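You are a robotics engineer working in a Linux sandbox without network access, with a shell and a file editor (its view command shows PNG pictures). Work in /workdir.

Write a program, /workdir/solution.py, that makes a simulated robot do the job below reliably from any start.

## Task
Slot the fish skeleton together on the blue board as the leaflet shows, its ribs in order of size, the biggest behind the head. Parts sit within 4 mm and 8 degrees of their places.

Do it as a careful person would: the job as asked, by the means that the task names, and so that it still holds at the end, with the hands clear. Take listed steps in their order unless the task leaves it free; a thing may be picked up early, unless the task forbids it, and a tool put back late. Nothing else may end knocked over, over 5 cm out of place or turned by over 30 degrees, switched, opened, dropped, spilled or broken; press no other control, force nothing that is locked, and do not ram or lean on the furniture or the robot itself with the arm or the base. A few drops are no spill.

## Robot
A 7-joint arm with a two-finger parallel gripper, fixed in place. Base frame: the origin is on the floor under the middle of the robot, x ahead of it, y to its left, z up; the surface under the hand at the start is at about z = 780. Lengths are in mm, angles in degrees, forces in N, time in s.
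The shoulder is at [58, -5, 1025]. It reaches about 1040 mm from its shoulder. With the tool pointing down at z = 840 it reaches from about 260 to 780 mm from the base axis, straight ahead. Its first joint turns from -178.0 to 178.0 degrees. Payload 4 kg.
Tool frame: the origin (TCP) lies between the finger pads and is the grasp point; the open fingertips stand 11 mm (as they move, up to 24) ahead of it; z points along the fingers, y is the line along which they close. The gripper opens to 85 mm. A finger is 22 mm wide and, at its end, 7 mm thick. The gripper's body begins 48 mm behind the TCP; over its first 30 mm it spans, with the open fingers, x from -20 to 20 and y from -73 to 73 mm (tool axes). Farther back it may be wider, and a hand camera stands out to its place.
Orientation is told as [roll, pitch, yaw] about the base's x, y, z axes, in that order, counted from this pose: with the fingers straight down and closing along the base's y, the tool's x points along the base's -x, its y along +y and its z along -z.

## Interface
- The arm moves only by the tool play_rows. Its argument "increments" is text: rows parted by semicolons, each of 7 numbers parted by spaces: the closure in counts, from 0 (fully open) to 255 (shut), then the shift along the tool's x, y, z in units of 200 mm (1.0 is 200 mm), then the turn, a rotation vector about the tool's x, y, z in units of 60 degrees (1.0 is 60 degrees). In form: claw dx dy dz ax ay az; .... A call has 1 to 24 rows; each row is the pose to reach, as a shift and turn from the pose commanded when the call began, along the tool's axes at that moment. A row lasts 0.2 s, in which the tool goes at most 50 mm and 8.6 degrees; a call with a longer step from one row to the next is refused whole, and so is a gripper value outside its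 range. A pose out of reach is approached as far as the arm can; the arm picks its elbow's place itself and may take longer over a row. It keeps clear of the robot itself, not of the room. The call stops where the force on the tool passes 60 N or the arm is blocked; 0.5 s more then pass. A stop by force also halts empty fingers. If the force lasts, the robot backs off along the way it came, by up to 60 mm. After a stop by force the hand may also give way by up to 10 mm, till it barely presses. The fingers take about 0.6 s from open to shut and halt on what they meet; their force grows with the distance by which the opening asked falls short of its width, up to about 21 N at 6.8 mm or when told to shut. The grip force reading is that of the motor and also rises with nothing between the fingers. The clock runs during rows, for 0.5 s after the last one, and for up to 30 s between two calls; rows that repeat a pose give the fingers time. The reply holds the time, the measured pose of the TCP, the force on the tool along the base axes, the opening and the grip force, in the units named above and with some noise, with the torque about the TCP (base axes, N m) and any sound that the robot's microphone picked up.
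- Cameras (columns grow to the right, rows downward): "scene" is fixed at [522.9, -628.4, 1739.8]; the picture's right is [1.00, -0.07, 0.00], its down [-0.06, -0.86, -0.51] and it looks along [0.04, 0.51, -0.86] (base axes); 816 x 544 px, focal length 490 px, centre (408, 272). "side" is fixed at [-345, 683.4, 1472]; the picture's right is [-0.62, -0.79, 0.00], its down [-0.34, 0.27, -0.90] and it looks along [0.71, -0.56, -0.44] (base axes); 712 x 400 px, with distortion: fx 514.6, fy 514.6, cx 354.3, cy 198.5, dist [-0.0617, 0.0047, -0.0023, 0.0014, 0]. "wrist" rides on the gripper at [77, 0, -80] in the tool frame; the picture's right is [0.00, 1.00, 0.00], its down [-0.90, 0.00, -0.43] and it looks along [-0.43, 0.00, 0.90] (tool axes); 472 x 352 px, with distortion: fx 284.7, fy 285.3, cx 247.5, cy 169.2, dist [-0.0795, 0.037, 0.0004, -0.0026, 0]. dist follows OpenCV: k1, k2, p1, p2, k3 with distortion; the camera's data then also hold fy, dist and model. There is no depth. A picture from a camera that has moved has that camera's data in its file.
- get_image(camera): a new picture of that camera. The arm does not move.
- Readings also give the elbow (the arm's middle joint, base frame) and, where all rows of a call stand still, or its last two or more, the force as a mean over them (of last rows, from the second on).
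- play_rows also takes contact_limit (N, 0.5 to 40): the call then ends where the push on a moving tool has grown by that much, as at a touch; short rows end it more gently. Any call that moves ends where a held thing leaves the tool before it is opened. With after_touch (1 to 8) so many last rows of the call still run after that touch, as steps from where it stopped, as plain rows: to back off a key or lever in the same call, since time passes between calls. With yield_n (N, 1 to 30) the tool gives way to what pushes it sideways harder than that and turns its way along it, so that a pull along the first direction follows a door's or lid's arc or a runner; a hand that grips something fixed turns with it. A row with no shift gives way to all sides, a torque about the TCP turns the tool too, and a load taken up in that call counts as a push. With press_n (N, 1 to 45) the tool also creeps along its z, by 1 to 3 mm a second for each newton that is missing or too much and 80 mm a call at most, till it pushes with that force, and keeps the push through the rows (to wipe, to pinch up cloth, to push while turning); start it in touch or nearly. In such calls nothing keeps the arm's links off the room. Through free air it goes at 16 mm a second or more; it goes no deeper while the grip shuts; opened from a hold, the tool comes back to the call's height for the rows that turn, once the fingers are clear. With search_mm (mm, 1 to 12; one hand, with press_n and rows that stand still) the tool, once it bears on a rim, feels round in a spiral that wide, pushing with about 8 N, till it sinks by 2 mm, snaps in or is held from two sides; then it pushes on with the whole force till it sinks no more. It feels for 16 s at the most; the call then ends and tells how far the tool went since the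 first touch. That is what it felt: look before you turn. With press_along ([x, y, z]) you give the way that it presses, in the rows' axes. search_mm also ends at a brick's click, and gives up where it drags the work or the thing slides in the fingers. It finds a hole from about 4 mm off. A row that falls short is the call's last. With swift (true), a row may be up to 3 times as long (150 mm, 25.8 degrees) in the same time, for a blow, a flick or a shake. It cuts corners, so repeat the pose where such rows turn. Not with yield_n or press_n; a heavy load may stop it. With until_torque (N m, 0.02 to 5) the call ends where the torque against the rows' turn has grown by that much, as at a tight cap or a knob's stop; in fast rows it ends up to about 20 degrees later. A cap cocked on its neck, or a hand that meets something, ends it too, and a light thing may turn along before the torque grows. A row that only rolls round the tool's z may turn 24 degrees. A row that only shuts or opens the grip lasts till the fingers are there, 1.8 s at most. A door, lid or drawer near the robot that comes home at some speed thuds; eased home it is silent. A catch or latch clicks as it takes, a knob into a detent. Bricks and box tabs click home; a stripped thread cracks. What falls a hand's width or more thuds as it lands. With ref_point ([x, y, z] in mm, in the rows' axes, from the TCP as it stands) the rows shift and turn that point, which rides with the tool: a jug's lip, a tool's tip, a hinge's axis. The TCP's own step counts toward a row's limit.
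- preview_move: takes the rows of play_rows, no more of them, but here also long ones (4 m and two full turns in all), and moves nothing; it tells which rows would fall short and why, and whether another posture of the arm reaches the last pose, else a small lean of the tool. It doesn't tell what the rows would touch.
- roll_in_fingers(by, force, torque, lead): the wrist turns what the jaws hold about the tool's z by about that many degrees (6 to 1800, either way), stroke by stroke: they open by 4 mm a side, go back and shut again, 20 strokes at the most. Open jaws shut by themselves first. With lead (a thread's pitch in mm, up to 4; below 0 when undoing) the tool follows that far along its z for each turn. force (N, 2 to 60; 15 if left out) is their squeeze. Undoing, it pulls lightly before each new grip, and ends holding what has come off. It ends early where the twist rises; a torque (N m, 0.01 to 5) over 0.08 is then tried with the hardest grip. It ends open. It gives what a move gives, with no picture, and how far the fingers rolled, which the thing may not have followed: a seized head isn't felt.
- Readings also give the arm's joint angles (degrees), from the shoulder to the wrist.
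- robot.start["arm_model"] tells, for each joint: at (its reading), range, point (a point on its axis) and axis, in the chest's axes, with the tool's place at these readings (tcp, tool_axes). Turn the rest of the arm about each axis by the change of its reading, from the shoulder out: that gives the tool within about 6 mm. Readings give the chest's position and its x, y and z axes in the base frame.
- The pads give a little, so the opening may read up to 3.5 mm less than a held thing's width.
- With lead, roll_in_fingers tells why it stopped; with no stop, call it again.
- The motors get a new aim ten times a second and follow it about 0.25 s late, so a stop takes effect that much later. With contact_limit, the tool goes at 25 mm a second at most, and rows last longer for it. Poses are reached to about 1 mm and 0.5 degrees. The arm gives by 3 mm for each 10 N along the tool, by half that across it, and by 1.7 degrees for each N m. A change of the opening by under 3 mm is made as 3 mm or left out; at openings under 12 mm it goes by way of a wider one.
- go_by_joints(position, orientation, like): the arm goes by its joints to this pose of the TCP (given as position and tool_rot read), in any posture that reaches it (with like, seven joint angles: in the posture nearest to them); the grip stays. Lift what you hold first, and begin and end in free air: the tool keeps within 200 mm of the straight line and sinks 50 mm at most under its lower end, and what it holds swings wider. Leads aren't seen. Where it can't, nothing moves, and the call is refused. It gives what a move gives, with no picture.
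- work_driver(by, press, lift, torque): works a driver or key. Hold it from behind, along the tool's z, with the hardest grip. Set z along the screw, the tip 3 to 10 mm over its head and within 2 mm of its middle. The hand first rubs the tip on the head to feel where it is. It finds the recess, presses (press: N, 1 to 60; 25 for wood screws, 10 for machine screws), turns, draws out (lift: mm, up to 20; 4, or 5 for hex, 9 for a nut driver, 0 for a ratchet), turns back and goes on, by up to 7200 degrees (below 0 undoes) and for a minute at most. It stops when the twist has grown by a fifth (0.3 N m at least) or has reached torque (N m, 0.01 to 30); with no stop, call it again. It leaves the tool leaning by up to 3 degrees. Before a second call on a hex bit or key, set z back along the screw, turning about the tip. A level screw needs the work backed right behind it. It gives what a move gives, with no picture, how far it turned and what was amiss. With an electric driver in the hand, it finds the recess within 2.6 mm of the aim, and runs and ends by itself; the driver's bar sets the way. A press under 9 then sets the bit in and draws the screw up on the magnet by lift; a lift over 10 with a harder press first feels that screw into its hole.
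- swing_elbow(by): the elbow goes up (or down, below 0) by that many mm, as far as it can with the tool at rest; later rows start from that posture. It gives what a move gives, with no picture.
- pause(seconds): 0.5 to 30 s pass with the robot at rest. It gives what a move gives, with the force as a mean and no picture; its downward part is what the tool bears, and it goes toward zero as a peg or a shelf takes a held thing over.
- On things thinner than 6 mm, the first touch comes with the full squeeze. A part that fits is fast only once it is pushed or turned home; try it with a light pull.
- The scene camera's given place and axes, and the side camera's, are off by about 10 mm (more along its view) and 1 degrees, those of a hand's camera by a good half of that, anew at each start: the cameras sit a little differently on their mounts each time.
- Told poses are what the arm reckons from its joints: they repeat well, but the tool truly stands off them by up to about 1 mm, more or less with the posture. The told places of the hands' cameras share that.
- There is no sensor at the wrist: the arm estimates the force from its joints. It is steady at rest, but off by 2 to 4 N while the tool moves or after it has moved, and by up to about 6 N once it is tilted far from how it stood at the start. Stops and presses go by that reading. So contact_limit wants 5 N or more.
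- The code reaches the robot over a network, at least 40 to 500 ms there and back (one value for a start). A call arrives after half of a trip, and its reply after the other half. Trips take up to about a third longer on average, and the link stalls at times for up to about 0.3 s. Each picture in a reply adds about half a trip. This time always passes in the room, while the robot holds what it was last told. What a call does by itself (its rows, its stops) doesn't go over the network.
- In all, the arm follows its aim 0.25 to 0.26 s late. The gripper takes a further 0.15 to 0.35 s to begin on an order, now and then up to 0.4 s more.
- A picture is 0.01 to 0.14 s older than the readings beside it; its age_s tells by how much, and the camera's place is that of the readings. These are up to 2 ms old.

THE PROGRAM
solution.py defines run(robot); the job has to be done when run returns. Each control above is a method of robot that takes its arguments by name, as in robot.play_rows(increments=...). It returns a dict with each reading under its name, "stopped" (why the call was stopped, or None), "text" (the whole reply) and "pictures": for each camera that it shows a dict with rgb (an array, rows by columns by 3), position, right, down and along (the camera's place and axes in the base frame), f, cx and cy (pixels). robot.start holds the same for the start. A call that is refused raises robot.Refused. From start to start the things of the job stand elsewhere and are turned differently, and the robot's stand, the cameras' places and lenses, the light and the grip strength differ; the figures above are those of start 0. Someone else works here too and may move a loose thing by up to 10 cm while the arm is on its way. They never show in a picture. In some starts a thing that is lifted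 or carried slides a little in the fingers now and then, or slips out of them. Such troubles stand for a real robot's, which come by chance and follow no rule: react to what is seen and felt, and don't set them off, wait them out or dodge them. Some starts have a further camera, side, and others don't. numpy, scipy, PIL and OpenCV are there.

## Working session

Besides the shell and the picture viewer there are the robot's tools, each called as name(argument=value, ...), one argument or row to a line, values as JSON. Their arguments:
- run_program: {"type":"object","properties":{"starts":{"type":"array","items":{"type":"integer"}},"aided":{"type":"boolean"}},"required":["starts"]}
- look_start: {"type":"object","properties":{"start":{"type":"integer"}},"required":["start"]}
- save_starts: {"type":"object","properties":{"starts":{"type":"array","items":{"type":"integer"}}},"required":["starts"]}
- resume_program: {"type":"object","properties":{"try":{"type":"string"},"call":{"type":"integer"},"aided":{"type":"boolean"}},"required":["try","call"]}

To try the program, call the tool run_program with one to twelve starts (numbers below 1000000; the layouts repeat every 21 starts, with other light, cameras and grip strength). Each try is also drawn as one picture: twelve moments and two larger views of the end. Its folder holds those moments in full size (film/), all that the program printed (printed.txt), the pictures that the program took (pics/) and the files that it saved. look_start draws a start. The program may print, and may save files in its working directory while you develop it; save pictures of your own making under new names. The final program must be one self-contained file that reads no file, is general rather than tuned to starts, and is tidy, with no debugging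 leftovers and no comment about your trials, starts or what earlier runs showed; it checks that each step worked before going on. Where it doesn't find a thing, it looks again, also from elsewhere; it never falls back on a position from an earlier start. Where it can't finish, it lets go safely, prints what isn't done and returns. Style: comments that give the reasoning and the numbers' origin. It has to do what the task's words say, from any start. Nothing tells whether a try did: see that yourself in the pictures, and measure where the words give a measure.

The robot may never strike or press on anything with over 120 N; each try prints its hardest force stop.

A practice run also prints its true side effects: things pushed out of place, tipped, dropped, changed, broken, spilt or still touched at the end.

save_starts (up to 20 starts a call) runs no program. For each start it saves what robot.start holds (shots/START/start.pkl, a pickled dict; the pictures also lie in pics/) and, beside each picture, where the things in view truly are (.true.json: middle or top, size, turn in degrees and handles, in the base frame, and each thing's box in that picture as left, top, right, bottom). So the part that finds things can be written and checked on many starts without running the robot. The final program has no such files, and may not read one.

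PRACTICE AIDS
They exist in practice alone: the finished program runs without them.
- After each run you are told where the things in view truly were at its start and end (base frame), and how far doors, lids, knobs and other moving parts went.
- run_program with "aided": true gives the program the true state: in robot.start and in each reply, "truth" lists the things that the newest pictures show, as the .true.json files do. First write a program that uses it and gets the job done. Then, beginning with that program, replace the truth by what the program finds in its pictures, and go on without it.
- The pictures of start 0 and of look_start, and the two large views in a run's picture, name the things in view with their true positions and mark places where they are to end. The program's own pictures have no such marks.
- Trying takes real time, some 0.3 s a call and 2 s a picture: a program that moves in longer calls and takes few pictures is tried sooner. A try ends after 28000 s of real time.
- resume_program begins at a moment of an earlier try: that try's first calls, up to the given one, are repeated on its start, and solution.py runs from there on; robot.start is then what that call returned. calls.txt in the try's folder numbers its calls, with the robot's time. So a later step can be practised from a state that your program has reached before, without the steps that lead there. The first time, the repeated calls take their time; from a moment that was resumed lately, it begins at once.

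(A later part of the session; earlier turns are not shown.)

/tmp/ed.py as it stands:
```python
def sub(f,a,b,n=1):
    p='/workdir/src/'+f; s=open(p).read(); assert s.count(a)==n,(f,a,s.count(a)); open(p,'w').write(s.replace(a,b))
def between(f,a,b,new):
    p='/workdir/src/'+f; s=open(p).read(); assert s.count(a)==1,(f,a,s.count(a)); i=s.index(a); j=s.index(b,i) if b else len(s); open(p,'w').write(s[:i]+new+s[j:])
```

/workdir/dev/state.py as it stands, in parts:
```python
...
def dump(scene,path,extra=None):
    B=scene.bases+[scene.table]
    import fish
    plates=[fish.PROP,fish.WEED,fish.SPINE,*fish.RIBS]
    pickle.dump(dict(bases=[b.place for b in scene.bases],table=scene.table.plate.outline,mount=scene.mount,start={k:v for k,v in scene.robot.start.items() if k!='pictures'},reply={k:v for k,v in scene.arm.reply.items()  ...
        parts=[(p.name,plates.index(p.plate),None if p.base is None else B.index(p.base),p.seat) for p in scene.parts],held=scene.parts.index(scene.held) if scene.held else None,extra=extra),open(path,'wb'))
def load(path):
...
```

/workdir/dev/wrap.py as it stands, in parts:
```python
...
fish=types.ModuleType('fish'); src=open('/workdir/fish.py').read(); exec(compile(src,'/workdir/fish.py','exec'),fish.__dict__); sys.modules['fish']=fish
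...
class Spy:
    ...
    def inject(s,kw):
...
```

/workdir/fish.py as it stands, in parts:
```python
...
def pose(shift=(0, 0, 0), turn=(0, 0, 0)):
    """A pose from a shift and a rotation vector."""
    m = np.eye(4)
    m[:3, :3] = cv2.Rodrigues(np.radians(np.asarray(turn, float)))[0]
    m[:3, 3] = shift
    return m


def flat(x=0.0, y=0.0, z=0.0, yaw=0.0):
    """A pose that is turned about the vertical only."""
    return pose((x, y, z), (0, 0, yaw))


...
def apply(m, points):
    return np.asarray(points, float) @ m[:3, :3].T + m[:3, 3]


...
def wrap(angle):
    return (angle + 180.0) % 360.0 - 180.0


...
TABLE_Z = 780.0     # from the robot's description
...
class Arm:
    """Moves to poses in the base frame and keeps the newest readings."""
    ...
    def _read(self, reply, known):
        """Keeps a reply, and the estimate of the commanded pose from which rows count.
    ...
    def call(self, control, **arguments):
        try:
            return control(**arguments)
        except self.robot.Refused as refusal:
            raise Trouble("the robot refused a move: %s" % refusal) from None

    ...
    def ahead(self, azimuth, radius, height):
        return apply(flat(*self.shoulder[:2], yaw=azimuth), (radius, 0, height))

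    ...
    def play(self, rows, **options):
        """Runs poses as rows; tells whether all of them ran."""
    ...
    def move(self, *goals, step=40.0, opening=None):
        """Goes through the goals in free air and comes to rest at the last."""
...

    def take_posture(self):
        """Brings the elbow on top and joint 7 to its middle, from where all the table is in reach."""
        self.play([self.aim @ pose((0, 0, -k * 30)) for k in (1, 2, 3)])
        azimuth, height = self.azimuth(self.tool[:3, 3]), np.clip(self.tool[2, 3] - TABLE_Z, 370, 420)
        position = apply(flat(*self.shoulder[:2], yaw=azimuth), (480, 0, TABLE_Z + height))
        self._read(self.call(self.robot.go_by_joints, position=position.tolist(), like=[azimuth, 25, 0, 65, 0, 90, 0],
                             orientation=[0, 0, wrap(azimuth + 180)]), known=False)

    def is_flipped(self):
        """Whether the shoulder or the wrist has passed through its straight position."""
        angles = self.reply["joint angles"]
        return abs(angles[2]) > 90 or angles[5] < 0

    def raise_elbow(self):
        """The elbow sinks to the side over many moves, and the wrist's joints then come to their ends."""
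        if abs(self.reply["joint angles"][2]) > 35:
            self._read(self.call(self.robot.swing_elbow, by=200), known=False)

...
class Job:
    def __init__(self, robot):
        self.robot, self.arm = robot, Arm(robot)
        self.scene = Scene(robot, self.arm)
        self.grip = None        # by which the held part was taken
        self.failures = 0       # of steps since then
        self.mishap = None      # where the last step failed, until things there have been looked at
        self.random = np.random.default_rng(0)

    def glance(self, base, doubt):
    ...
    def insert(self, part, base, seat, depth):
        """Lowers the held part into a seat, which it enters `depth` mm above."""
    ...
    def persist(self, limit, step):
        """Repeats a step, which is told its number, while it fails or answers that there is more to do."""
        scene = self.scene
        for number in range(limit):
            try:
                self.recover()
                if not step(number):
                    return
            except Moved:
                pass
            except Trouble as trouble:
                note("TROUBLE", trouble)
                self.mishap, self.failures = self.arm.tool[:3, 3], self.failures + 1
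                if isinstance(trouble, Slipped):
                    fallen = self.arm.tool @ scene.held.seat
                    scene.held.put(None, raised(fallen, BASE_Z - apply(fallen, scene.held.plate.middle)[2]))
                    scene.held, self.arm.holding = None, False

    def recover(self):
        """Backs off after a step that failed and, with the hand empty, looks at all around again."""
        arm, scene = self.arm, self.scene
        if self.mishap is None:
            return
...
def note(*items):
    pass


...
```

```bash
cd /workdir && cat src/55_scene.py src/00_head.py; cat dev/t4.py; cat dev/ed.py
```

```text
# ---------------------------------------------------------------- what is where

GOOD_FIT = 0.5      # true poses fit with 0.63 and more, false ones with 0.36 and less


class Scene:
    """Knows where the bases and the parts are, and looks with the wrist camera to keep it so."""

    def __init__(self, robot, arm):
        self.robot, self.arm = robot, arm
        self.mount, self.held = np.eye(4), None
        self.board, self.table = Base("board", BOARD), Base("table", None)
        self.strip, self.blocks = new_strip(), [new_block(5), new_block(4)]
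        self.bases = [self.board, self.strip, *self.blocks]
        self.parts = [part for base in self.bases for part in base.parts]

    @property
    def lost(self):
        return [part for part in self.parts if part.base is None and part is not self.held]

    def standing_parts(self, but=None):
        return [part for part in self.parts if part.base is not None and part is not but]

    def bodies(self, but=()):
        return [(thing.plate, thing.place) for thing in self.bases + self.standing_parts() if thing not in but]

    def final_seats(self, part):
        """Where the leaflet puts the part on the board, and how deep it slides in there."""
        spine = flat(z=FORK_Z - SLOT_DEPTH - NOTCH_Z)
        if part.plate is SPINE:
            return [spine], PROP.high[1] - FORK_Z + 24      # its belly hangs 24 mm under the notches' tops
        if part.plate in RIBS:
            half = part.plate.high[1] / 2
            seats, depth = [spine @ flat(RIB_X[RIBS.index(part.plate)], 0, SPINE_Z - half, 90)], half + BAR
        else:
            slots, yaw = (BOARD_SLOTS[:2], 90) if part.plate is PROP else (BOARD_SLOTS[2:], 0)
            seats, depth = [standing(x, y, yaw) for x, y, _ in slots], SLOT_DEPTH
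        return [seat @ flat(yaw=flip) for seat in seats for flip in (0, 180)], depth

    def is_placed(self, part):
        return part.base is self.board and any(np.allclose(part.seat, seat) for seat in self.final_seats(part)[0])

    def is_due(self, part):
        """Whether the part is still to be placed, and what is to bear it is in place."""
        bearer = PROP if part.plate is SPINE else SPINE if part.plate in RIBS else None
        return not self.is_placed(part) and all(self.is_placed(p) for p in self.parts if p.plate is bearer)

    # Moving over the things and taking pictures

    def top(self):
        """The height of the highest part; before they are known, that of the tallest rib in its block."""
        return max([BASE_Z - SLOT_DEPTH + RIBS[0].high[1]]
                   + [apply(part.place, part.plate.border)[:, 2].max() for part in self.standing_parts()])

    def lowest(self, tools, opening=0):
        """The lowest height that the hand, or what it holds, has in any of the poses."""
        points = [plate.border for plate, _ in hand_bodies(None, opening)]
        if self.held is not None:
            points.append(apply(self.held.seat, self.held.plate.border))
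        return min(apply(tool, np.vstack(points))[:, 2].min() for tool in tools)

    def rise(self, margin=20):
        """Goes straight up till the hand and what it holds are over all things."""
        arm = self.arm
        arm.move(raised(arm.aim, max(self.top() + margin - self.lowest([arm.aim], arm.width), 0)))

    def go(self, goal, opening=None, stay_up=False):
        """Rises till all is 20 mm below, crosses over and comes down to the goal."""
        arm = self.arm
        if arm.is_flipped():
            # A move by the joints sinks by up to 50 mm and swings what is held.
            self.rise(90 if self.held is None else 170)
            arm.take_posture()
        height = floor = self.top() + 20
        for _ in range(3):
            ends = [not_below(end, height) for end in (arm.aim, goal)]
            height += max(floor - self.lowest([arm.within_reach(ends[0])] + arm.rows_to(*ends, 80)), 0)
        ends = [not_below(end, height) for end in (arm.aim, goal)]
        arm.move(*ends, *([] if stay_up else [goal]), opening=opening)
        arm.raise_elbow()

    def snap(self):
        view = View(self.robot.get_image(camera="wrist")["pictures"]["wrist"], self.mount)
        view.hand = hand_bodies(self.arm.tool, self.arm.width)[:4]
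        if self.held is not None:
            view.hand.append((self.held.plate, self.arm.tool @ self.held.seat))
        return view

    def viewpoint(self, target, distance, turn=0.0, lean=0.0, slant=0.0):
        """A pose over all things that looks at the target.

        The hand is turned from the arm's direction, leans along that, and slants the camera's way.
        """
        arm = self.arm
        heading = arm.azimuth(target) + turn
        leaning = arm.outward_lean(target, lean) + apply(flat(yaw=heading), (0, slant, 0))
        for further in range(0, 500, 10):
            tool = arm.looking_at(target, distance + further, heading, leaning)
            if self.lowest([tool], arm.width) > self.top() + 6:
                break
        return tool

    def look(self, *where, **how):
        self.go(self.viewpoint(*where, **how))
        return self.snap()

    def look_around(self, target, distance):
        """Pictures of the target from above and from four sides that differ as much as the arm allows."""
        tools = [self.viewpoint(target, distance, turn, lean, slant) for turn in range(-140, 141, 35)
                 for lean, slant in ((0, 0), (0, 18), (25, 0), (55, 0))]
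        # From lower than 43 degrees, the things hide too much of each other.
        tools = [tool for tool in tools if (tool @ CAMERA)[2, 2] < -0.68 and self.arm.strain(tool) < 150]
        if not tools:
            return []
        lines = np.array([(tool @ CAMERA)[:3, 2] for tool in tools])
        chosen, views = [lines[:, 2].argmin()], []
        for _ in range(4):
            chosen.append((lines @ lines[chosen].T).max(1).argmin())
        for k in np.unique(chosen):
            self.go(tools[k])
            views.append(self.snap())
        return views

    def facing(self, base):
        """The hand's turn at which the base's length runs across the picture."""
        return wrap(2 * (yaw_of(base.place) + 90 - self.arm.azimuth(base.place[:3, 3]))) / 2

    def whole_view(self, base, turn=0.0):
        """A picture of all of the base, slanting so that the faces of its parts show."""
        distance, lean = (400, 48) if base is self.strip else (350, 0) if base is self.board else (280, 0)
        return self.look(base.place[:3, 3] + [0, 0, 30], distance, self.facing(base) + turn, lean)

    # The bases

    def track(self, base, view, doubt, place, others, axes=(0, 1, 5), bare=False):
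        """The base's pose in a view, given one that is good to `doubt` mm, and how well it fits."""
        bodies = base.bodies(place)
        # Props and seaweeds lean in the board's slots, and from close by that would mislead.
        loose = [PROP, WEED, SPINE, *RIBS] if bare else [PROP, WEED] if base is self.board else []
        hiding = others + [body for body in bodies if body[0] in loose]
        bodies = [body for body in bodies if body[0] not in loose]
        reach = 1.5 + doubt * view.focal[0] / max(view.camera[2, 3] - BASE_Z, 100)
        doubts = [doubt if axis < 3 else np.degrees(doubt / base.plate.high[0]) / 2 for axis in axes]
        motion, quality = fit([view], bodies, hiding, place, axes, doubts, reach)
        if doubt > 10 and quality < 0.8:        # from so far off, the first fit may stop short
            return self.track(base, view, 3, motion @ place, others, axes, bare)
        return motion @ place, quality

    def follow(self, base, view, doubt=10, bare=False):
        """Corrects the base's pose from a view; tells whether it lies about where it lay."""
        # Looking along the board or the strip, the camera doesn't see how far along them it is.
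        lengthwise = base not in self.blocks and abs(base.place[:3, 0] @ view.camera[:3, 0]) < 0.5
        place, quality = self.track(base, view, doubt, base.place, self.bodies([base, *base.parts]),
                                    (1, 5) if lengthwise else (0, 1, 5), bare)
        note("follow", base.name, (inverse(base.place) @ place)[:2, 3], wrap(yaw_of(place) - yaw_of(base.place)), quality)
        if quality >= GOOD_FIT:
            base.place = place
        return quality >= GOOD_FIT

    def find_again(self, base):
        """Looks at the base, and for it from further up and from either side if it has been moved."""
        old, views = base.place, []
        for side in (None, 0, 20, -20):
            if side is not None:
                views.append(self.look(apply(flat(yaw=side), old[:3, 3]), 500, lean=20))
                rough = min(rough_places(views, base, 3), key=lambda m: length(m[:2, 3] - old[:2, 3]), default=old)
                if length(rough[:2, 3] - old[:2, 3]) > 180:
                    continue
                base.place = rough @ flat(yaw=180 * (abs(wrap(yaw_of(rough) - yaw_of(old))) > 90))
            view = self.whole_view(base)
            # Its parts may have fallen out, so its own edges are tried as well.
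            if self.follow(base, view, 20) or self.follow(base, view, 20, bare=True):
                return view
            base.place = old
        raise Trouble("the %s isn't to be seen" % base.name)

    def survey(self):
        """Sweeps the table until all four bases have been seen; returns the blocks' rough places."""
        views = []
        for azimuth in (0, 36, -36, -72, 72):
            views.append(self.look(self.arm.ahead(azimuth, 580, BASE_Z), 500, lean=20))
            if len(views) >= 3:
                boards = rough_places(views, self.board, 1)
                strips = rough_places(views, self.strip, 1)
                blocks = rough_places(views, self.blocks[0], 2)
                if len(boards + strips + blocks) == 4:
                    self.board.place, self.strip.place = boards[0], strips[0]
                    self.table.plate = table_plate(views)
                    return blocks
        raise Trouble("the board, the strip and two blocks weren't all found")

    def calibrate(self):
        facing = self.facing(self.board)
        views = [self.look(apply(self.board.place, (x, 0, 0)), distance, facing + turn, lean)
                 for x, distance, turn, lean in ((-140, 260, -120, 0), (140, 260, -120, 0), (140, 250, 0, 0),
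                                                 (0, 340, 0, 22), (-140, 250, 0, 0), (-140, 260, 120, 0),
                                                 (140, 260, 120, 0))]
        mount, place, quality = calibrate(views, self.board.place)
        note("calibrated", mount[:3, 3], turn_of(mount), place[:3, 3], yaw_of(place), quality)
        if quality < 0.6:
            raise Trouble("the board's edges didn't fit in all views")
        self.mount, self.board.place = mount, place

    def identify(self, candidates, place, view):
        """Which of the candidates lies at a rough place, and which way round."""
        tries = [(*self.track(base, view, 22, place @ flat(yaw=flip), []), base)
                 for base in candidates for flip in (0, 180)]
        note("identify", [(t[2].name, round(t[1], 2)) for t in tries])
        place, quality, base = max(tries, key=lambda t: t[1])
        if quality < 0.55:      # the wrong block, or the wrong way round, fits with up to 0.53
            raise Trouble("the %s didn't fit where it was seen" % base.name)
        base.place = place
        return base

    def read_ribs(self, places):
        """Tells the blocks apart and finds which rib stands in which slot."""
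        left, costs, seats = list(self.blocks), [], []
        for place in places:
            view = self.look(place[:3, 3] + [0, 0, 30], 300, lean=12)
            block = self.identify(left, place, view)
            left.remove(block)
            row = apply(block.place, (0, -32, 50))
            views = [view] + [self.look(row, 270, self.facing(block) + turn) for turn in (-45, 45)]
            place, quality = self.track(block, views[-1], 2, block.place, [])
            note("block again", quality)
            if quality < 0.4:
                raise Trouble("the %s was moved while its ribs were measured" % block.name)
            block.place = place
            costs.append(rib_costs(views, block))
            seats += [(block, seat) for seat in block.slots[:-1]]
        costs = np.vstack(costs)
        note('rib margins', np.sort(costs, 1)[:, 1])
        for size, slot in zip(*linear_sum_assignment(costs.T)):
            self.parts.append(Part("rib %d" % (size + 1), RIBS[size], *seats[slot]))

    def explore(self):
        """Finds everything, and puts the parts into the leaflet's order."""
        places = self.survey()
        self.calibrate()
        self.identify([self.strip], self.strip.place, self.whole_view(self.strip))
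        self.read_ribs(places)
        # The board is the same both ways round; take the way in which the backbone lies ready.
        if abs(wrap(yaw_of(self.board.place) - yaw_of(self.strip.place))) > 90:
            self.board.place = self.board.place @ flat(yaw=180)
        self.parts.sort(key=lambda part: ([PROP, WEED, SPINE, *RIBS].index(part.plate),
                                          apply(inverse(self.board.place), part.middle)[0]))

    # The parts

    def refine(self, part, place, views, reach, doubt=(3, 3, 3, 4, 4, 4)):
        """The part's pose near the given one as the views' edges have it, and how well it fits."""
        motion, quality = fit(views, [(part.plate, place)], self.bodies([part]), place @ pose(part.plate.middle),
                              (0, 2, 1, 3, 4, 5), doubt, reach)
        return motion @ place, quality

    def is_seen(self, part, views):
        """Whether the views show the part where it is thought to be."""
        place, quality = self.refine(part, part.place, views, 2, (1.5, 1, 1, 2, 2, 1.5))
        away, turned = offset(part.plate, place, part.place)
        note("seen", part.name, away, turned, quality)
        return quality >= GOOD_FIT and away < 2.5 and turned < 4

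    def inspect(self, base, parts):
        """Looks at the base from several sides till the parts are seen in it; any that isn't is lost."""
        # From the tail's side first, where the newest rib stands in front.
        side = np.sign(wrap(yaw_of(base.place) - self.arm.azimuth(base.place[:3, 3]) - self.facing(base)))
        parts, views = list(parts), []
        for turn in (0, 25, -25) if base is self.strip else (45, -45, 80):
            view = self.whole_view(base, side * turn)
            views = views + [view] if self.follow(base, view) else [self.find_again(base)]
            parts = [part for part in parts if not self.is_seen(part, views)]
            if not parts:
                break
        for part in parts:
            part.put(None, part.place)

    def review(self, spot):
        """Makes sure again of everything near a spot at which something has gone wrong."""
        def is_near(thing):
            return length(apply(thing.place, thing.plate.border)[:, :2] - spot[:2]).min() < 160

        for part in list(filter(is_near, self.table.parts)):
            part.put(None, part.place)
        for base in filter(is_near, self.bases):
            if base.parts:
                self.inspect(base, base.parts)
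            else:
                self.find_again(base)
        self.seek()

    def floor(self, points):
        """The height of the table or of the base under each point."""
        over = [base.plate.inside(apply(inverse(base.place), points)) for base in self.bases]
        return np.where(np.any(over, 0), BASE_Z, TABLE_Z)

    def lying(self, plate, place):
        """The pose in which a part would lie flat right under the given one."""
        middle = apply(place, plate.middle)
        return raised(levelled(plate, place), self.floor([middle])[0] + PLY / 2 - middle[2])

    def at_rest(self, part, place, quality):
        """A pose from pictures, made to lie on what is under it; None if nothing bears it.

        Pictures give heights to about 1.5 mm.
        """
        lying, border = self.lying(part.plate, place), apply(place, part.plate.border)
        if offset(part.plate, place, lying)[0] < 2.5 and np.ptp(border[:, 2]) < PLY + 4:
            return lying
        # The leaflet stands 740 mm from the shoulder or more, and its pictures fit with up to 0.7.
        far = length(border[:, :2] - self.arm.shoulder[:2]).max() > 740
        if border[:, 2].min() < TABLE_Z - 4 or (far and quality < 0.8):
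            return None
        borne = ((border[:, 2] - self.floor(border)).min() < 4
                 or Obstacles(self.standing_parts(), self.bases).gap([(part.plate, place)], 4) < 4)
        return raised(place, max(TABLE_Z - border[:, 2].min(), 0)) if borne else None

    def settle(self, part, place):
        """Notes a part that has been found: in its seat if it is well within the job's 4 mm and 8 degrees."""
        for seat in self.final_seats(part)[0]:
            away, turned = offset(part.plate, place, self.board.place @ seat)
            if away < 3.2 and turned < 6.5:
                return part.put(self.board, seat)
        # A slot tells the part's turn better than pictures do, and a grip aslant would twist its base.
        base, seat = part.home
        away, turned = offset(part.plate, place, base.place @ seat)
        part.put(*(part.home if away < 6 and turned < 14 else (self.table, place)))

    def seek(self):
        """Looks for the lost parts: where they were last, where they seem to be, then all over the table."""
        last, hints, tried = [(part, part.middle) for part in self.lost], [], []
        wide = [self.arm.ahead(azimuth, 580, TABLE_Z) for azimuth in range(-70, 71, 35)]
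        wide.sort(key=lambda aim: min((length(aim - middle) for _, middle in last), default=0))
        while self.lost and len(tried) < 14:
            close = [aim for aim in [middle for part, middle in last if part.base is None] + hints
                     if all(length(aim - old) > 25 for old in tried)]
            if not close and not wide:
                break
            tried.append(close[0] if close else wide.pop(0))
            hints += self.pick_out(self.look_around(tried[-1], 320 if close else 480), tried[-1], bool(close))

    def fits(self, part, clues, spot):
        """The poses that a part may have at a spot, each with how well it fits."""
        views, places = [each.view for each in clues], likely_places(clues, part.plate, spot, part.place)
        # Colours give the tilt to about 30 degrees only, and most fallen parts lie flat.
        for place in places + [self.lying(part.plate, m) for m in places[:2] if abs(m[2, 1]) > 0.7]:
            place, quality = self.refine(part, place, views, 3)
            yield self.refine(part, place, views, 3) if 0.3 < quality < 0.8 else (place, quality)

    def pick_out(self, views, aim, close):
        """Settles the lost parts that the views show well; returns spots that need a closer look."""
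        for part in self.lost if close and views else ():
            # It may be where it was, too hidden or too thin for its colour to tell.
            place, quality = self.refine(part, part.place, views, 2)
            note("still there", part.name, quality)
            twin = any(p.plate is part.plate and length(p.middle - part.middle) < 20 for p in self.standing_parts())
            resting = self.at_rest(part, place, quality) if quality > 0.75 and not twin else None
            if resting is not None:
                note("FOUND", part.name, apply(place, part.plate.middle), place[:3, 2], place[:3, 1], quality)
                self.settle(part, resting)
        spots = []
        for colour in sorted({part.plate.face for part in self.lost}) if len(views) > 1 else ():
            clues = [Clues(view, self.bodies(), colour) for view in views]
            for spot in likely_spots(clues, aim, self.table.plate):
                if close and length(spot[:2] - aim[:2]) < 130:
                    tries = [(*fitted, part) for part in self.lost if part.plate.face == colour
                             for fitted in self.fits(part, clues, spot)]
                    for place, quality, part in sorted(tries, key=lambda each: -each[1]):
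                        resting = self.at_rest(part, place, quality) if quality >= GOOD_FIT else None
                        note("FOUND" if resting is not None else "not found", part.name, spot, apply(place, part.plate.middle), place[:3, 2], place[:3, 1], quality, [t[1] for t in tries])
                        if resting is not None:
                            self.settle(part, resting)
                            return self.pick_out(views, aim, close)
                        if quality < GOOD_FIT:
                            break
                # Further out there is only the leaflet.
                if length(spot[:2] - self.arm.shoulder[:2]) < 850:
                    spots.append(spot)
        return spots
"""Slots the plywood fish skeleton together on its blue board."""
from functools import lru_cache
from itertools import islice, product

import cv2
import numpy as np
from scipy.ndimage import gaussian_filter1d, label, map_coordinates
from scipy.optimize import least_squares, linear_sum_assignment
from scipy.spatial import cKDTree
from scipy.spatial.transform import Rotation


# ---------------------------------------------------------------- poses (4 x 4, mm, degrees)

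UP = np.array([0.0, 0.0, 1.0])


def pose(shift=(0, 0, 0), turn=(0, 0, 0)):
    """A pose from a shift and a rotation vector."""
    m = np.eye(4)
    m[:3, :3] = cv2.Rodrigues(np.radians(np.asarray(turn, float)))[0]
    m[:3, 3] = shift
    return m


def flat(x=0.0, y=0.0, z=0.0, yaw=0.0):
    """A pose that is turned about the vertical only."""
    return pose((x, y, z), (0, 0, yaw))


def raised(m, height):
    return flat(z=height) @ m


def not_below(m, height):
    return raised(m, max(height - m[2, 3], 0))


def inverse(m):
    return np.linalg.inv(m)


def apply(m, points):
    return np.asarray(points, float) @ m[:3, :3].T + m[:3, 3]


def turn_of(m):
    return Rotation.from_matrix(m[:3, :3]).as_rotvec(degrees=True)


def yaw_of(m):
    return np.degrees(np.arctan2(m[1, 0], m[0, 0]))


def wrap(angle):
    return (angle + 180.0) % 360.0 - 180.0


def length(v):
    return np.linalg.norm(v, axis=-1)


def angle_between(a, b):
    return np.degrees(np.arctan2(length(np.cross(a, b)), np.dot(a, b)))


def turned_about(point, turn):
    return pose(point, turn) @ pose(-np.asarray(point, float))


import sys; sys.path.insert(0,'/workdir')
import fish,state,time
from fish import *
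np.set_printoptions(precision=2,suppress=True,linewidth=200)
sc,k=state.load('/workdir/states/drag1201.pkl')
sc.go=lambda t,*a,**k: (setattr(sc,'t',t))
sc.snap=lambda: sc.t
sc.arm.width=85
for tg,d in (((633,-470,820),320),((582,-100,800),320),((400,0,783),320),((820,50,783),320),((258,540,780),480),((640,0,780),480),((300,-300,783),320)):
    t=time.time(); T=sc.look_around(np.array(tg,float),d); print(tg,'%.1fs'%(time.time()-t))
    for m in T:
        c=m@CAMERA; print('    tcp',m[:3,3].round(),'sight',c[:3,2],'dist %.0f'%length(c[:3,3]-tg),'joints',np.round(sc.arm.wrist_joints(m)),'r %.0f'%length(m[:2,3]-sc.arm.shoulder[:2]), 'cam r %.0f z %.0f'%(length(c[:2,3]),c[2,3]))
def sub(f,a,b,n=1):
    p='/workdir/src/'+f; s=open(p).read(); assert s.count(a)==n,(f,a,s.count(a)); open(p,'w').write(s.replace(a,b))
def between(f,a,b,new):
    p='/workdir/src/'+f; s=open(p).read(); assert s.count(a)==1,(f,a,s.count(a)); i=s.index(a); j=s.index(b,i) if b else len(s); open(p,'w').write(s[:i]+new+s[j:])
```

```bash
cd /workdir && cat dev/loader.py dev/wrap.py | head -120; cat dev/mkinj.py; cat dev/inject.json | head -c 600; ls runs | tail -8
```

```text
import sys; sys.path.insert(0,'/workdir/dev')
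from wrap import run
import sys; sys.path.insert(0,'/workdir')
import numpy as np, time, pickle, types
from scipy.spatial.transform import Rotation
np.set_printoptions(precision=2,suppress=True,linewidth=200)
fish=types.ModuleType('fish'); src=open('/workdir/fish.py').read(); exec(compile(src,'/workdir/fish.py','exec'),fish.__dict__); sys.modules['fish']=fish
STD=('position','tool_rot','wrist_force','moment','width','gripper_force','joint','elbow','chest','time_s','truth')
import json,os
JOBS=[]; _init=fish.Job.__init__
def _keep(self,robot): _init(self,robot); JOBS.append(self)
fish.Job.__init__=_keep
PLAN=json.load(open('/workdir/dev/inject.json')).get(os.getcwd().split('start')[-1],[])
import state
_pinit=fish.Planner.__init__
def _planner(self,scene,part,due,random=None):
    if part.base is scene.table or scene.held: state.dump(scene,'state_%d.pkl'%fish.SPY.n,scene.parts.index(part))
    _pinit(self,scene,part,due,random)
fish.Planner.__init__=_planner
def is_held(t):
    h=JOBS[-1].scene.held if JOBS else None
    return h is not None and h.name.split()[0] in t['name'] and ('rib' not in t['name'] or max(t['size'])==h.plate.high[1])
class Spy:
    def __init__(s,r): s._r=r; s.start=r.start; s.Refused=r.Refused; s.n=0; s.t=0; s.log=[(0,'start',{},r.start)]; s.last=r.start; s.things={}
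    def watch(s,o):
        R=Rotation.from_euler('xyz',s.last['tool_rot'],degrees=True).as_matrix()@np.diag([-1.,1,-1]); p=np.array(s.last['position'])
        for t in o.get('truth') or []:
            if 'centre' not in t: continue
            key=(t['name'],tuple(sorted(t['size']))) if t['name']=='fish rib' else (t['name'],)
            c=np.array(t['centre']); old=s.things.setdefault(key,[]); loc=R.T@(c-p)
            now=dict(c=c,yaw=t.get('yaw') or 0,tilt=t.get('tilt') or 0,loc=loc,held=s.last['width']<70 and np.linalg.norm(loc)<100 and abs(loc[1])<4.5 and abs(loc[0])<55 and is_held(t) and min(t['size'])<7 and bool(JOBS and JOBS[-1].arm.holding))
            limit=2 if t['name'] in ('forked prop','plywood seaweed','slotted block') else 1
            d=lambda i:min(np.linalg.norm(old[i]['c']-c),np.linalg.norm(old[i]['loc']-loc)+5 if old[i]['held'] else 1e9)
            k=min(range(len(old)),key=d,default=None)
            if k is None or (d(k)>150 and len(old)<limit):
                old.append(now)
                if 'rib' not in t['name'] and 'prop' not in t['name'] and 'weed' not in t['name']: print('   TRUTH',t['name'],c,t.get('yaw'))
                continue
            w=old[k]; name=t['name']+(' %d'%max(t['size']) if 'rib' in t['name'] else '')
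            if now['held'] and w['held']:
                if np.linalg.norm(w['loc']-loc)>2.4: print('   [%d] TRUTH IN HAND'%s.n,name,w['loc'],'->',loc,'yaw',now['yaw'],'tilt',now['tilt']); old[k]=now
                else: w['c'],w['yaw'],w['tilt']=c,now['yaw'],now['tilt']
            elif now['held']: old[k]=now; print('   [%d] TRUTH HELD'%s.n,name,loc,'at',c,'yaw',now['yaw'],'tilt',now['tilt'])
            elif w['held']: old[k]=now; print('   [%d] TRUTH LEFT'%s.n,name,'at',c,'yaw',now['yaw'],'tilt',now['tilt'],t.get('foot_top_z'))
            elif np.linalg.norm(w['c']-c)>1.8 or (now['tilt']<60 and abs((w['yaw']-now['yaw']+90)%180-90)>1.5) or abs(w['tilt']-now['tilt'])>1.5:
                print('   [%d] TRUTH MOVED'%s.n,name,w['c'],w['yaw'],'->',c,now['yaw'],'tilt',now['tilt']); old[k]=now
    def inject(s,kw):
        job=JOBS[-1] if JOBS else None
        for item in list(PLAN):
            if item[0]=='move' and job and s.n>=item[1] and kw['increments'].count(';')>=8 and 'contact_limit' not in kw and 'press_n' not in kw:
                b=job.scene.bases[item[2]]; b.place=fish.flat(item[3],item[4])@b.place@fish.flat(yaw=item[5]); PLAN.remove(item); print('   [%d] INJECTED'%(s.n+1),item)
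        if not job or not PLAN or job.scene.held is None or not job.arm.holding: return False
        rows=kw['increments'].split('; ')
        for item in PLAN:
            name,kind,frac=item[:3]
            if job.scene.held.name!=name or len(rows)<8 or 'press_n' in kw: continue
            last=np.array(rows[-1].split(),float)
            R=job.arm.aim[:3,:3]; d=R@last[1:4]*200
            if (kind=='travel' and np.hypot(*d[:2])>90) or (kind=='down' and 'contact_limit' in kw and d[2]<-40):
                k=min(int(frac*len(rows)),len(rows)-1); rows=(rows+[rows[-1]]*3)[:k+3][:24]
                claw=job.arm.claw_for(job.arm.width+8)
                kw['increments']='; '.join(rows[:k]+['%d '%claw+r.split(' ',1)[1] for r in rows[k:]]); kw.pop('contact_limit',None)
                PLAN.remove(item); print('   [%d] INJECTED'%(s.n+1),item); return True
        return False
    def __getattr__(s,k):
        f=getattr(s._r,k)
        def g(**kw):
            hit=k=='play_rows' and s.inject(kw)
            o=f(**kw)
            if hit: o=dict(o,stopped='the held thing left the tool (injected)')
            s.n+=1; s.t=o.get('time_s',s.t)
            if 'position' in o: s.last=o
            s.log.append((s.n,k,kw,o))
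            s.watch(o)
            if k!='get_image':
                extra=[l[:200] for l in o.get('text','').split('\n') if l.strip() and not l.startswith(STD)]
                if extra and not (len(extra)==1 and extra[0].startswith('mean force')): print('   [%d] TEXT'%s.n,extra,flush=True)
            return o
        return g
def fmt(x):
    if isinstance(x,(float,np.floating)): return '%.2f'%x
    if isinstance(x,(tuple,list)): return '('+', '.join(fmt(v) for v in x)+')'
    return str(x)
def run(robot,main=None):
    global print
    out=open('notes.txt','w')
    import builtins
    print=lambda *a,**k: builtins.print(*a,file=out,flush=True)
    spy=Spy(robot); t0=time.time(); print('plan',PLAN,os.getcwd())
    fish.note=lambda *a: print('[%d %.0fs]'%(spy.n,spy.t),*[fmt(x) for x in a],flush=True)
    fish.SPY=spy
    try: (main or fish.run)(spy)
    except SystemExit: pass
    except Exception as e:
        import traceback; print(traceback.format_exc()); builtins.print('CRASH',repr(e))
    finally:
        pickle.dump(spy.log,open('log.pkl','wb')); print('real time %.0f s, cpu %.0f s'%(time.time()-t0,time.process_time()))
import json,random,sys
random.seed(int(sys.argv[1])); n=int(sys.argv[2]); plan={}
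names=['prop','prop','seaweed','seaweed','backbone']+['rib %d'%k for k in range(1,10)]
for s in sys.argv[3:]:
    plan[s]=[[p,'travel' if random.random()<0.75 else 'down',round(random.random(),2)] for p in random.sample(names,n)]
json.dump(plan,open('/workdir/dev/inject.json','w')); print(plan)
{"43": [["rib 5", "down", 0.54], ["seaweed", "travel", 0.05]], "50": [["rib 4", "travel", 0.92], ["seaweed", "travel", 0.78]], "47": [["rib 1", "travel", 0.19], ["rib 3", "travel", 0.77]], "55": [["rib 1", "travel", 0.33], ["seaweed", "travel", 0.4]], "57": [["seaweed", "travel", 0.3], ["prop", "travel", 0.82]], "59": [["rib 6", "travel", 0.88], ["rib 1", "travel", 0.38]]}020_start50
020_start54
021_start43
021_start47
021_start50
021_start55
021_start57
021_start59
```

```bash
cd /workdir && sed -i 's/'"'"'cam r %.0f z %.0f'"'"'%(length(c\[:2,3\]),c\[2,3\]))/'"'"'cam r %.0f z %.0f'"'"'%(length(c[:2,3]),c[2,3]),"wrist",(apply(m,(0,0,-sc.arm.hand_length))-sc.arm.shoulder).round())/' dev/t4.py && python3 dev/t4.py; grep -vE "follow |seen |not found" runs/021_start55/notes.txt | grep -n -E "TROUBLE|TEXT" | cut -c1-220 | head -30
```

```text
(633, -470, 820) 0.2s
    tcp [ 555. -455. 1023.] sight [ 0.5  -0.06 -0.86] dist 320 joints [  0.  91. 137.] r 673 cam r 653 z 1096 wrist [ 470. -432.  306.]
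    tcp [ 519. -525.  997.] sight [ 0.62  0.34 -0.71] dist 320 joints [19. 88. 87.] r 698 cam r 723 z 1048 wrist [ 358. -554.  263.]
    tcp [ 607. -449. 1035.] sight [-0.01  0.01 -1.  ] dist 320 joints [ 0. 58.  0.] r 708 cam r 791 z 1140 wrist [ 446. -366.  291.]
    tcp [ 665. -348.  997.] sight [-0.21 -0.67 -0.71] dist 320 joints [19. 88. 87.] r 698 cam r 745 z 1048 wrist [ 613. -243.  263.]
    tcp [ 603. -397. 1023.] sight [ 0.16 -0.48 -0.86] dist 320 joints [  0.  91. 137.] r 673 cam r 663 z 1096 wrist [ 516. -377.  306.]
(582, -100, 800) 0.1s
    tcp [ 475. -160.  980.] sight [ 0.6   0.34 -0.73] dist 320 joints [ 20.  53. 108.] r 445 cam r 441 z 1032 wrist [ 332. -206.  249.]
    tcp [ 601. -221.  980.] sight [-0.11  0.68 -0.73] dist 320 joints [14. 98. 52.] r 585 cam r 694 z 1032 wrist [ 557. -315.  249.]
    tcp [ 549.  -94. 1015.] sight [-0.01  0.   -1.  ] dist 320 joints [ 0. 38.  0.] r 498 cam r 593 z 1120 wrist [361. -69. 271.]
    tcp [645.   5. 980.] sight [-0.35 -0.59 -0.73] dist 320 joints [14. 98. 52.] r 585 cam r 701 z 1032 wrist [634.  87. 249.]
    tcp [505.  -5. 980.] sight [ 0.43 -0.53 -0.73] dist 320 joints [ 20.  53. 108.] r 445 cam r 449 z 1032 wrist [384.  69. 249.]
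(400, 0, 783) 0.3s
    tcp [301. -83. 970.] sight [ 0.53  0.44 -0.73] dist 330 joints [22. 54. 86.] r 255 cam r 269 z 1022 wrist [ 168. -145.  240.]
    tcp [ 444. -121.  970.] sight [-0.24  0.65 -0.73] dist 330 joints [12. 78. 39.] r 403 cam r 523 z 1022 wrist [ 417. -211.  240.]
    tcp [367.   0. 998.] sight [-0.01 -0.   -1.  ] dist 320 joints [ 0. 35.  0.] r 307 cam r 403 z 1103 wrist [176.   0. 254.]
    tcp [444. 121. 970.] sight [-0.24 -0.65 -0.73] dist 330 joints [12. 78. 39.] r 403 cam r 523 z 1022 wrist [417. 211. 240.]
    tcp [301.  83. 970.] sight [ 0.53 -0.44 -0.73] dist 330 joints [22. 54. 86.] r 255 cam r 269 z 1022 wrist [168. 145. 240.]
(820, 50, 783) 0.3s
    tcp [751.   8. 985.] sight [ 0.42  0.3  -0.86] dist 320 joints [  0.  86. 137.] r 691 cam r 687 z 1057 wrist [652.   7. 267.]
    tcp [758. -86. 980.] sight [ 0.26  0.66 -0.71] dist 350 joints [20. 81. 83.] r 704 cam r 753 z 1030 wrist [ 630. -174.  244.]
    tcp [785.  48. 998.] sight [ 0.  0. -1.] dist 320 joints [ 0. 54.  0.] r 726 cam r 821 z 1103 wrist [591.  39. 252.]
    tcp [741. 177. 980.] sight [ 0.34 -0.62 -0.71] dist 350 joints [20. 81. 83.] r 704 cam r 750 z 1030 wrist [602. 255. 244.]
    tcp [746.  83. 985.] sight [ 0.46 -0.24 -0.86] dist 320 joints [  0.  86. 137.] r 691 cam r 686 z 1057 wrist [648.  78. 267.]
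(258, 540, 780) 0.1s
    tcp [ 337.  321. 1076.] sight [-0.23  0.65 -0.73] dist 480 joints [ 18.  73. 102.] r 424 cam r 435 z 1128 wrist [309. 231. 346.]
    tcp [ 418.  448. 1108.] sight [-0.51  0.23 -0.83] dist 480 joints [15. 86. 41.] r 573 cam r 660 z 1179 wrist [384. 362. 379.]
    tcp [ 247.  510. 1155.] sight [-0.   -0.01 -1.  ] dist 480 joints [ 0. 65.  0.] r 543 cam r 603 z 1260 wrist [142. 387. 411.]
    tcp [  77.  573. 1108.] sight [ 0.53 -0.15 -0.83] dist 480 joints [15. 86. 41.] r 573 cam r 613 z 1179 wrist [-60. 524. 379.]
    tcp [  56.  424. 1076.] sight [ 0.6   0.34 -0.73] dist 480 joints [ 18.  73. 102.] r 424 cam r 377 z 1128 wrist [-87. 377. 346.]
(640, 0, 780) 0.2s
    tcp [ 462. -149. 1076.] sight [ 0.53  0.44 -0.73] dist 480 joints [ 18.  73. 103.] r 429 cam r 441 z 1128 wrist [ 329. -211.  346.]
    tcp [ 604. -180. 1108.] sight [ 0.05  0.55 -0.83] dist 480 joints [15. 84. 40.] r 574 cam r 670 z 1180 wrist [ 469. -234.  379.]
    tcp [ 608.    0. 1155.] sight [-0.01 -0.   -1.  ] dist 480 joints [ 0. 65.  0.] r 548 cam r 644 z 1260 wrist [417.   0. 411.]
    tcp [ 604.  180. 1108.] sight [ 0.05 -0.55 -0.83] dist 480 joints [15. 84. 40.] r 574 cam r 670 z 1180 wrist [469. 234. 379.]
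    tcp [ 462.  149. 1076.] sight [ 0.53 -0.44 -0.73] dist 480 joints [ 18.  73. 103.] r 429 cam r 441 z 1128 wrist [329. 211. 346.]
(300, -300, 783) 0.3s
    tcp [ 173. -275.  970.] sight [ 0.67 -0.14 -0.73] dist 330 joints [22. 52. 92.] r 297 cam r 267 z 1022 wrist [  20. -256.  240.]
    tcp [ 233. -410.  970.] sight [ 0.36  0.59 -0.73] dist 330 joints [13. 80. 42.] r 445 cam r 526 z 1022 wrist [ 123. -492.  240.]
    tcp [ 279. -274.  998.] sight [-0.01  0.01 -1.  ] dist 320 joints [ 0. 33.  0.] r 351 cam r 427 z 1103 wrist [ 138. -172.  254.]
    tcp [ 422. -259.  970.] sight [-0.65 -0.22 -0.73] dist 330 joints [13. 80. 42.] r 445 cam r 563 z 1022 wrist [ 453. -228.  240.]
    tcp [ 303. -171.  970.] sight [-0.02 -0.69 -0.73] dist 330 joints [22. 52. 92.] r 297 cam r 314 z 1022 wrist [245. -75. 240.]
18:   [51] TEXT ["stopped in row 9: the force on the tool changed by as much as was asked; the commanded pose now lies on the row's line, as far along as the tool got"]
20:   [53] TEXT ["stopped in row 8: the force on the tool changed by as much as was asked; the commanded pose now lies on the row's line, as far along as the tool got"]
38:   [89] TEXT ['heard: thud']
39:[89 187s] TROUBLE it slipped out of the fingers
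46:   [116] TEXT ["stopped in row 17: the force on the tool changed by as much as was asked; the commanded pose now lies on the row's line, as far along as the tool got"]
51:   [133] TEXT ["stopped in row 8: the force on the tool changed by as much as was asked; the commanded pose now lies on the row's line, as far along as the tool got"]
56:   [140] TEXT ['out of reach, approached as far as the arm can: row 1']
57:   [146] TEXT ["stopped in row 18: the force on the tool changed by as much as was asked; the commanded pose now lies on the row's line, as far along as the tool got"]
60:   [148] TEXT ["stopped in row 19: the force on the tool changed by as much as was asked; the commanded pose now lies on the row's line, as far along as the tool got"]
62:   [150] TEXT ["stopped in row 7: the force on the tool changed by as much as was asked; the commanded pose now lies on the row's line, as far along as the tool got"]
64:   [152] TEXT ["stopped in row 8: the force on the tool changed by as much as was asked; the commanded pose now lies on the row's line, as far along as the tool got"]
66:   [154] TEXT ["stopped in row 8: the force on the tool changed by as much as was asked; the commanded pose now lies on the row's line, as far along as the tool got"]
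68:   [156] TEXT ["stopped in row 8: the force on the tool changed by as much as was asked; the commanded pose now lies on the row's line, as far along as the tool got"]
70:   [158] TEXT ["stopped in row 8: the force on the tool changed by as much as was asked; the commanded pose now lies on the row's line, as far along as the tool got"]
72:   [160] TEXT ["stopped in row 8: the force on the tool changed by as much as was asked; the commanded pose now lies on the row's line, as far along as the tool got"]
74:   [162] TEXT ["stopped in row 8: the force on the tool changed by as much as was asked; the commanded pose now lies on the row's line, as far along as the tool got"]
77:   [164] TEXT ["stopped in row 8: the force on the tool changed by as much as was asked; the commanded pose now lies on the row's line, as far along as the tool got"]
79:   [166] TEXT ["stopped in row 8: the force on the tool changed by as much as was asked; the commanded pose now lies on the row's line, as far along as the tool got"]
81:   [168] TEXT ["stopped in row 8: the force on the tool changed by as much as was asked; the commanded pose now lies on the row's line, as far along as the tool got"]
84:   [172] TEXT ["stopped in row 8: the force on the tool changed by as much as was asked; the commanded pose now lies on the row's line, as far along as the tool got"]
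87:[175 382s] TROUBLE the seaweed didn't go home
90:[185 403s] TROUBLE the seaweed's foot isn't where it should be
95:   [243] TEXT ['out of reach, approached as far as the arm can: row 1']
96:   [247] TEXT ['out of reach, approached as far as the arm can: row 1']
97:   [259] TEXT ['out of reach, approached as far as the arm can: row 1']
98:   [262] TEXT ['out of reach, approached as far as the arm can: row 1']
99:   [298] TEXT ['out of reach, approached as far as the arm can: row 1']
101:   [309] TEXT ["stopped in row 9: the force on the tool changed by as much as was asked; the commanded pose now lies on the row's line, as far along as the tool got"]
108:   [315] TEXT ['out of reach, approached as far as the arm can: row 1']
109:   [318] TEXT ["stopped in row 15: the force on the tool changed by as much as was asked; the commanded pose now lies on the row's line, as far along as the tool got"]
```

```bash
cd /workdir && cat > /tmp/e1.py <<'EOF'
import sys; sys.path.insert(0,'/workdir/dev')
from ed import *
between('40_arm.py','    def take_posture(self):','    def is_flipped','''    def take_posture(self):
        """Brings the elbow on top and joint 7 to its middle, from where all the table is in reach."""
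        if self.tool[2, 3] < TABLE_Z + 370:
            self.play([self.aim @ pose((0, 0, -k * 30)) for k in (1, 2, 3)])
        for attempts_left in (3, 2, 1, 0):
            azimuth, height = self.azimuth(self.tool[:3, 3]), np.clip(self.tool[2, 3], TABLE_Z + 370, TABLE_Z + 420)
            try:
                reply = self.call(self.robot.go_by_joints, position=self.ahead(azimuth, 480, height).tolist(),
                                  orientation=[0, 0, wrap(azimuth + 180)], like=[azimuth, 25, 0, 65, 0, 90, 0])
                return self._read(reply, known=False)
            except Trouble:
                if not attempts_left:
                    raise
            # Close to the robot itself there may be no way by the joints, so the hand goes out and up.
            self.play([pose(apply(flat(yaw=azimuth), (30 * k, 0, 10 * k))) @ self.aim for k in (1, 2, 3)])

''')
sub('60_job.py','''        self.mishap = None      # where the last step failed, until things there have been looked at
''','''        self.mishap = None      # where the last step failed, until things there have been looked at
        self.patience = 40      # failed steps that may still be put up with; a fall costs about three
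''')
sub('60_job.py','''                note("TROUBLE", trouble)
                self.mishap, self.failures = self.arm.tool[:3, 3], self.failures + 1
''','''                note("TROUBLE", trouble)
                self.mishap, self.failures = self.arm.tool[:3, 3], self.failures + 1
''')
sub('60_job.py','''                    scene.held, self.arm.holding = None, False

''','''                    scene.held, self.arm.holding = None, False
                self.patience -= 1
                if self.patience < 0:
                    raise

''')
EOF
python3 /tmp/e1.py && ./build.sh && python3 -m pyflakes fish.py 2>&1 | head; grep -n "islice\|product(" fish.py | head
cat > solution.py <<'EOF'
import sys; sys.path.insert(0,'/workdir/dev')
import wrap
from wrap import fish
import numpy as np
def main(robot):
    arm=fish.Arm(robot); arm.take_posture()
    def show(t): print(t,arm.reply['position'],arm.reply['tool_rot'],arm.reply['joint angles'])
    show('posture')
    for pos,rot,like in (([24,247,1172],[19,5,-107],[42,23,-108,88,32,116,-74]),([100,-260,1172],[-19,5,107],[-42,23,108,88,-32,116,74]),([300,0,1150],[0,0,0],[0,0,0,100,0,90,170])):
        try:
            arm._read(robot.go_by_joints(position=pos,orientation=rot,like=like),False); show('stuck')
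        except robot.Refused as e:
            print('refused',e)
            from scipy.spatial.transform import Rotation
            m=fish.pose(pos); m[:3,:3]=Rotation.from_euler('xyz',rot,degrees=True).as_matrix()@fish.TOOL_AT_ZERO
            try: arm.move(m)
            except fish.Trouble as t: print(t)
            show('by rows')
        try: arm.take_posture(); show('back')
        except fish.Trouble as t: print(t); show('failed')
def run(robot): wrap.run(robot,main)
EOF
```

```text
python3.13: No module named pyflakes
3:from itertools import islice, product
1466:            for beyond, yaw in product((12, 4), (90, -90)):
1692:            for spot, yaw in product(spots, sorted(range(0, 360, 15), key=lambda _: self.jitter())):
1741:        for tool in islice(touches, 25):
```

run_program(
  starts=[55],
  aided=true,
)

```text
start 55: the program ran to its end; ended at 51 s after 10 calls; force stops 0; side effects: none; picture: runs/022_start55/film.png
truly, at the start (base frame, mm): fish backbone middle [813.0, -120.0, 838.0], turned -103.0 degrees; fish rib middle [561.0, 396.0, 833.0], turned -81.0 degrees; fish rib middle [567.0, 358.0, 855.0], turned -81.0 degrees; fish rib middle [572.0, 320.0, 819.0], turned -81.0 degrees; fish rib middle [578.0, 283.0, 842.0], turned -81.0 degrees; fish rib middle [584.0, 245.0, 828.0], turned -81.0 degrees; forked prop middle [647.0, 378.0, 829.0], turned -81.0 degrees; plywood seaweed middle [660.0, 294.0, 821.0], turned -81.0 degrees; fish rib middle [561.0, -366.0, 846.0], turned -96.0 degrees; fish rib middle [557.0, -404.0, 823.0], turned -96.0 degrees; fish rib middle [554.0, -441.0, 851.0], turned -96.0 degrees; fish rib middle [550.0, -479.0, 837.0], turned -96.0 degrees; forked prop middle [642.0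, -386.0, 829.0], turned -96.0 degrees; plywood seaweed middle [633.0, -470.0, 821.0], turned -96.0 degrees; blue display board middle [632.0, -50.0, 789.0], turned -90.0 degrees
truly, at the end (base frame, mm): fish backbone middle [813.0, -120.0, 838.0], turned -103.0 degrees; fish rib middle [561.0, 396.0, 833.0], turned -81.0 degrees; fish rib middle [567.0, 358.0, 855.0], turned -81.0 degrees; fish rib middle [572.0, 320.0, 819.0], turned -81.0 degrees; fish rib middle [578.0, 283.0, 842.0], turned -81.0 degrees; fish rib middle [584.0, 245.0, 828.0], turned -81.0 degrees; forked prop middle [647.0, 378.0, 829.0], turned -81.0 degrees; plywood seaweed middle [660.0, 294.0, 821.0], turned -81.0 degrees; fish rib middle [561.0, -366.0, 846.0], turned -96.0 degrees; fish rib middle [557.0, -404.0, 823.0], turned -96.0 degrees; fish rib middle [554.0, -441.0, 851.0], turned -96.0 degrees; fish rib middle [550.0, -479.0, 837.0], turned -96.0 degrees; forked prop middle [642.0, -386.0, 829.0], turned -96.0 degrees; plywood seaweed middle [633.0, -470.0, 821.0], turned -96.0 degrees; blue display board middle [632.0, -50.0, 789.0], turned -90.0 degrees
posture [524.4, -121.5, 1182.5] [0.1, 0.1, 165.5] [-15.7, 25.0, -1.9, 49.3, 0.9, 105.7, -0.3]
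refused it found no way there; nothing moved
the arm stopped on its way: out of reach
by rows [137.0, 271.1, 1175.2] [15.3, 7.6, -118.8] [48.4, -5.5, -38.3, 89.1, 13.7, 94.9, -25.2]
back [191.2, 462.5, 1174.6] [-0.1, -0.3, -105.9] [73.1, 25.1, -1.6, 50.5, 0.6, 104.7, -0.3]
stuck [100.0, -260.2, 1171.5] [-19.0, 4.9, 107.2] [-14.5, 23.9, 125.9, 93.4, -32.7, 115.8, 63.0]
back [132.9, -474.2, 1171.2] [0.1, -0.1, 98.7] [-80.3, 24.4, 2.1, 52.1, -0.8, 103.5, 0.6]
stuck [299.8, 0.5, 1149.9] [-0.1, -0.3, -0.1] [17.7, -11.0, 13.4, 96.9, 2.7, 93.6, 175.5]
back [539.8, -0.3, 1199.8] [0.1, -0.1, 179.8] [4.1, 25.8, 9.2, 44.6, -4.1, 109.9, 2.6]
```

```bash
cd /workdir && cp dev/loader.py solution.py && python3 dev/mkinj.py 77 2 63 64 65 66 67 && python3 - <<'EOF'
import json
p=json.load(open('/workdir/dev/inject.json')); p['55']=[["rib 1", "travel", 0.33], ["seaweed", "travel", 0.4]]
json.dump(p,open('/workdir/dev/inject.json','w'))
EOF
```

```text
{'63': [['rib 8', 'travel', 0.24], ['backbone', 'down', 0.12]], '64': [['rib 3', 'down', 0.24], ['rib 4', 'travel', 0.66]], '65': [['prop', 'travel', 0.96], ['backbone', 'travel', 0.81]], '66': [['rib 4', 'travel', 0.32], ['rib 2', 'travel', 0.78]], '67': [['rib 4', 'travel', 0.19], ['rib 3', 'travel', 0.2]]}
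```

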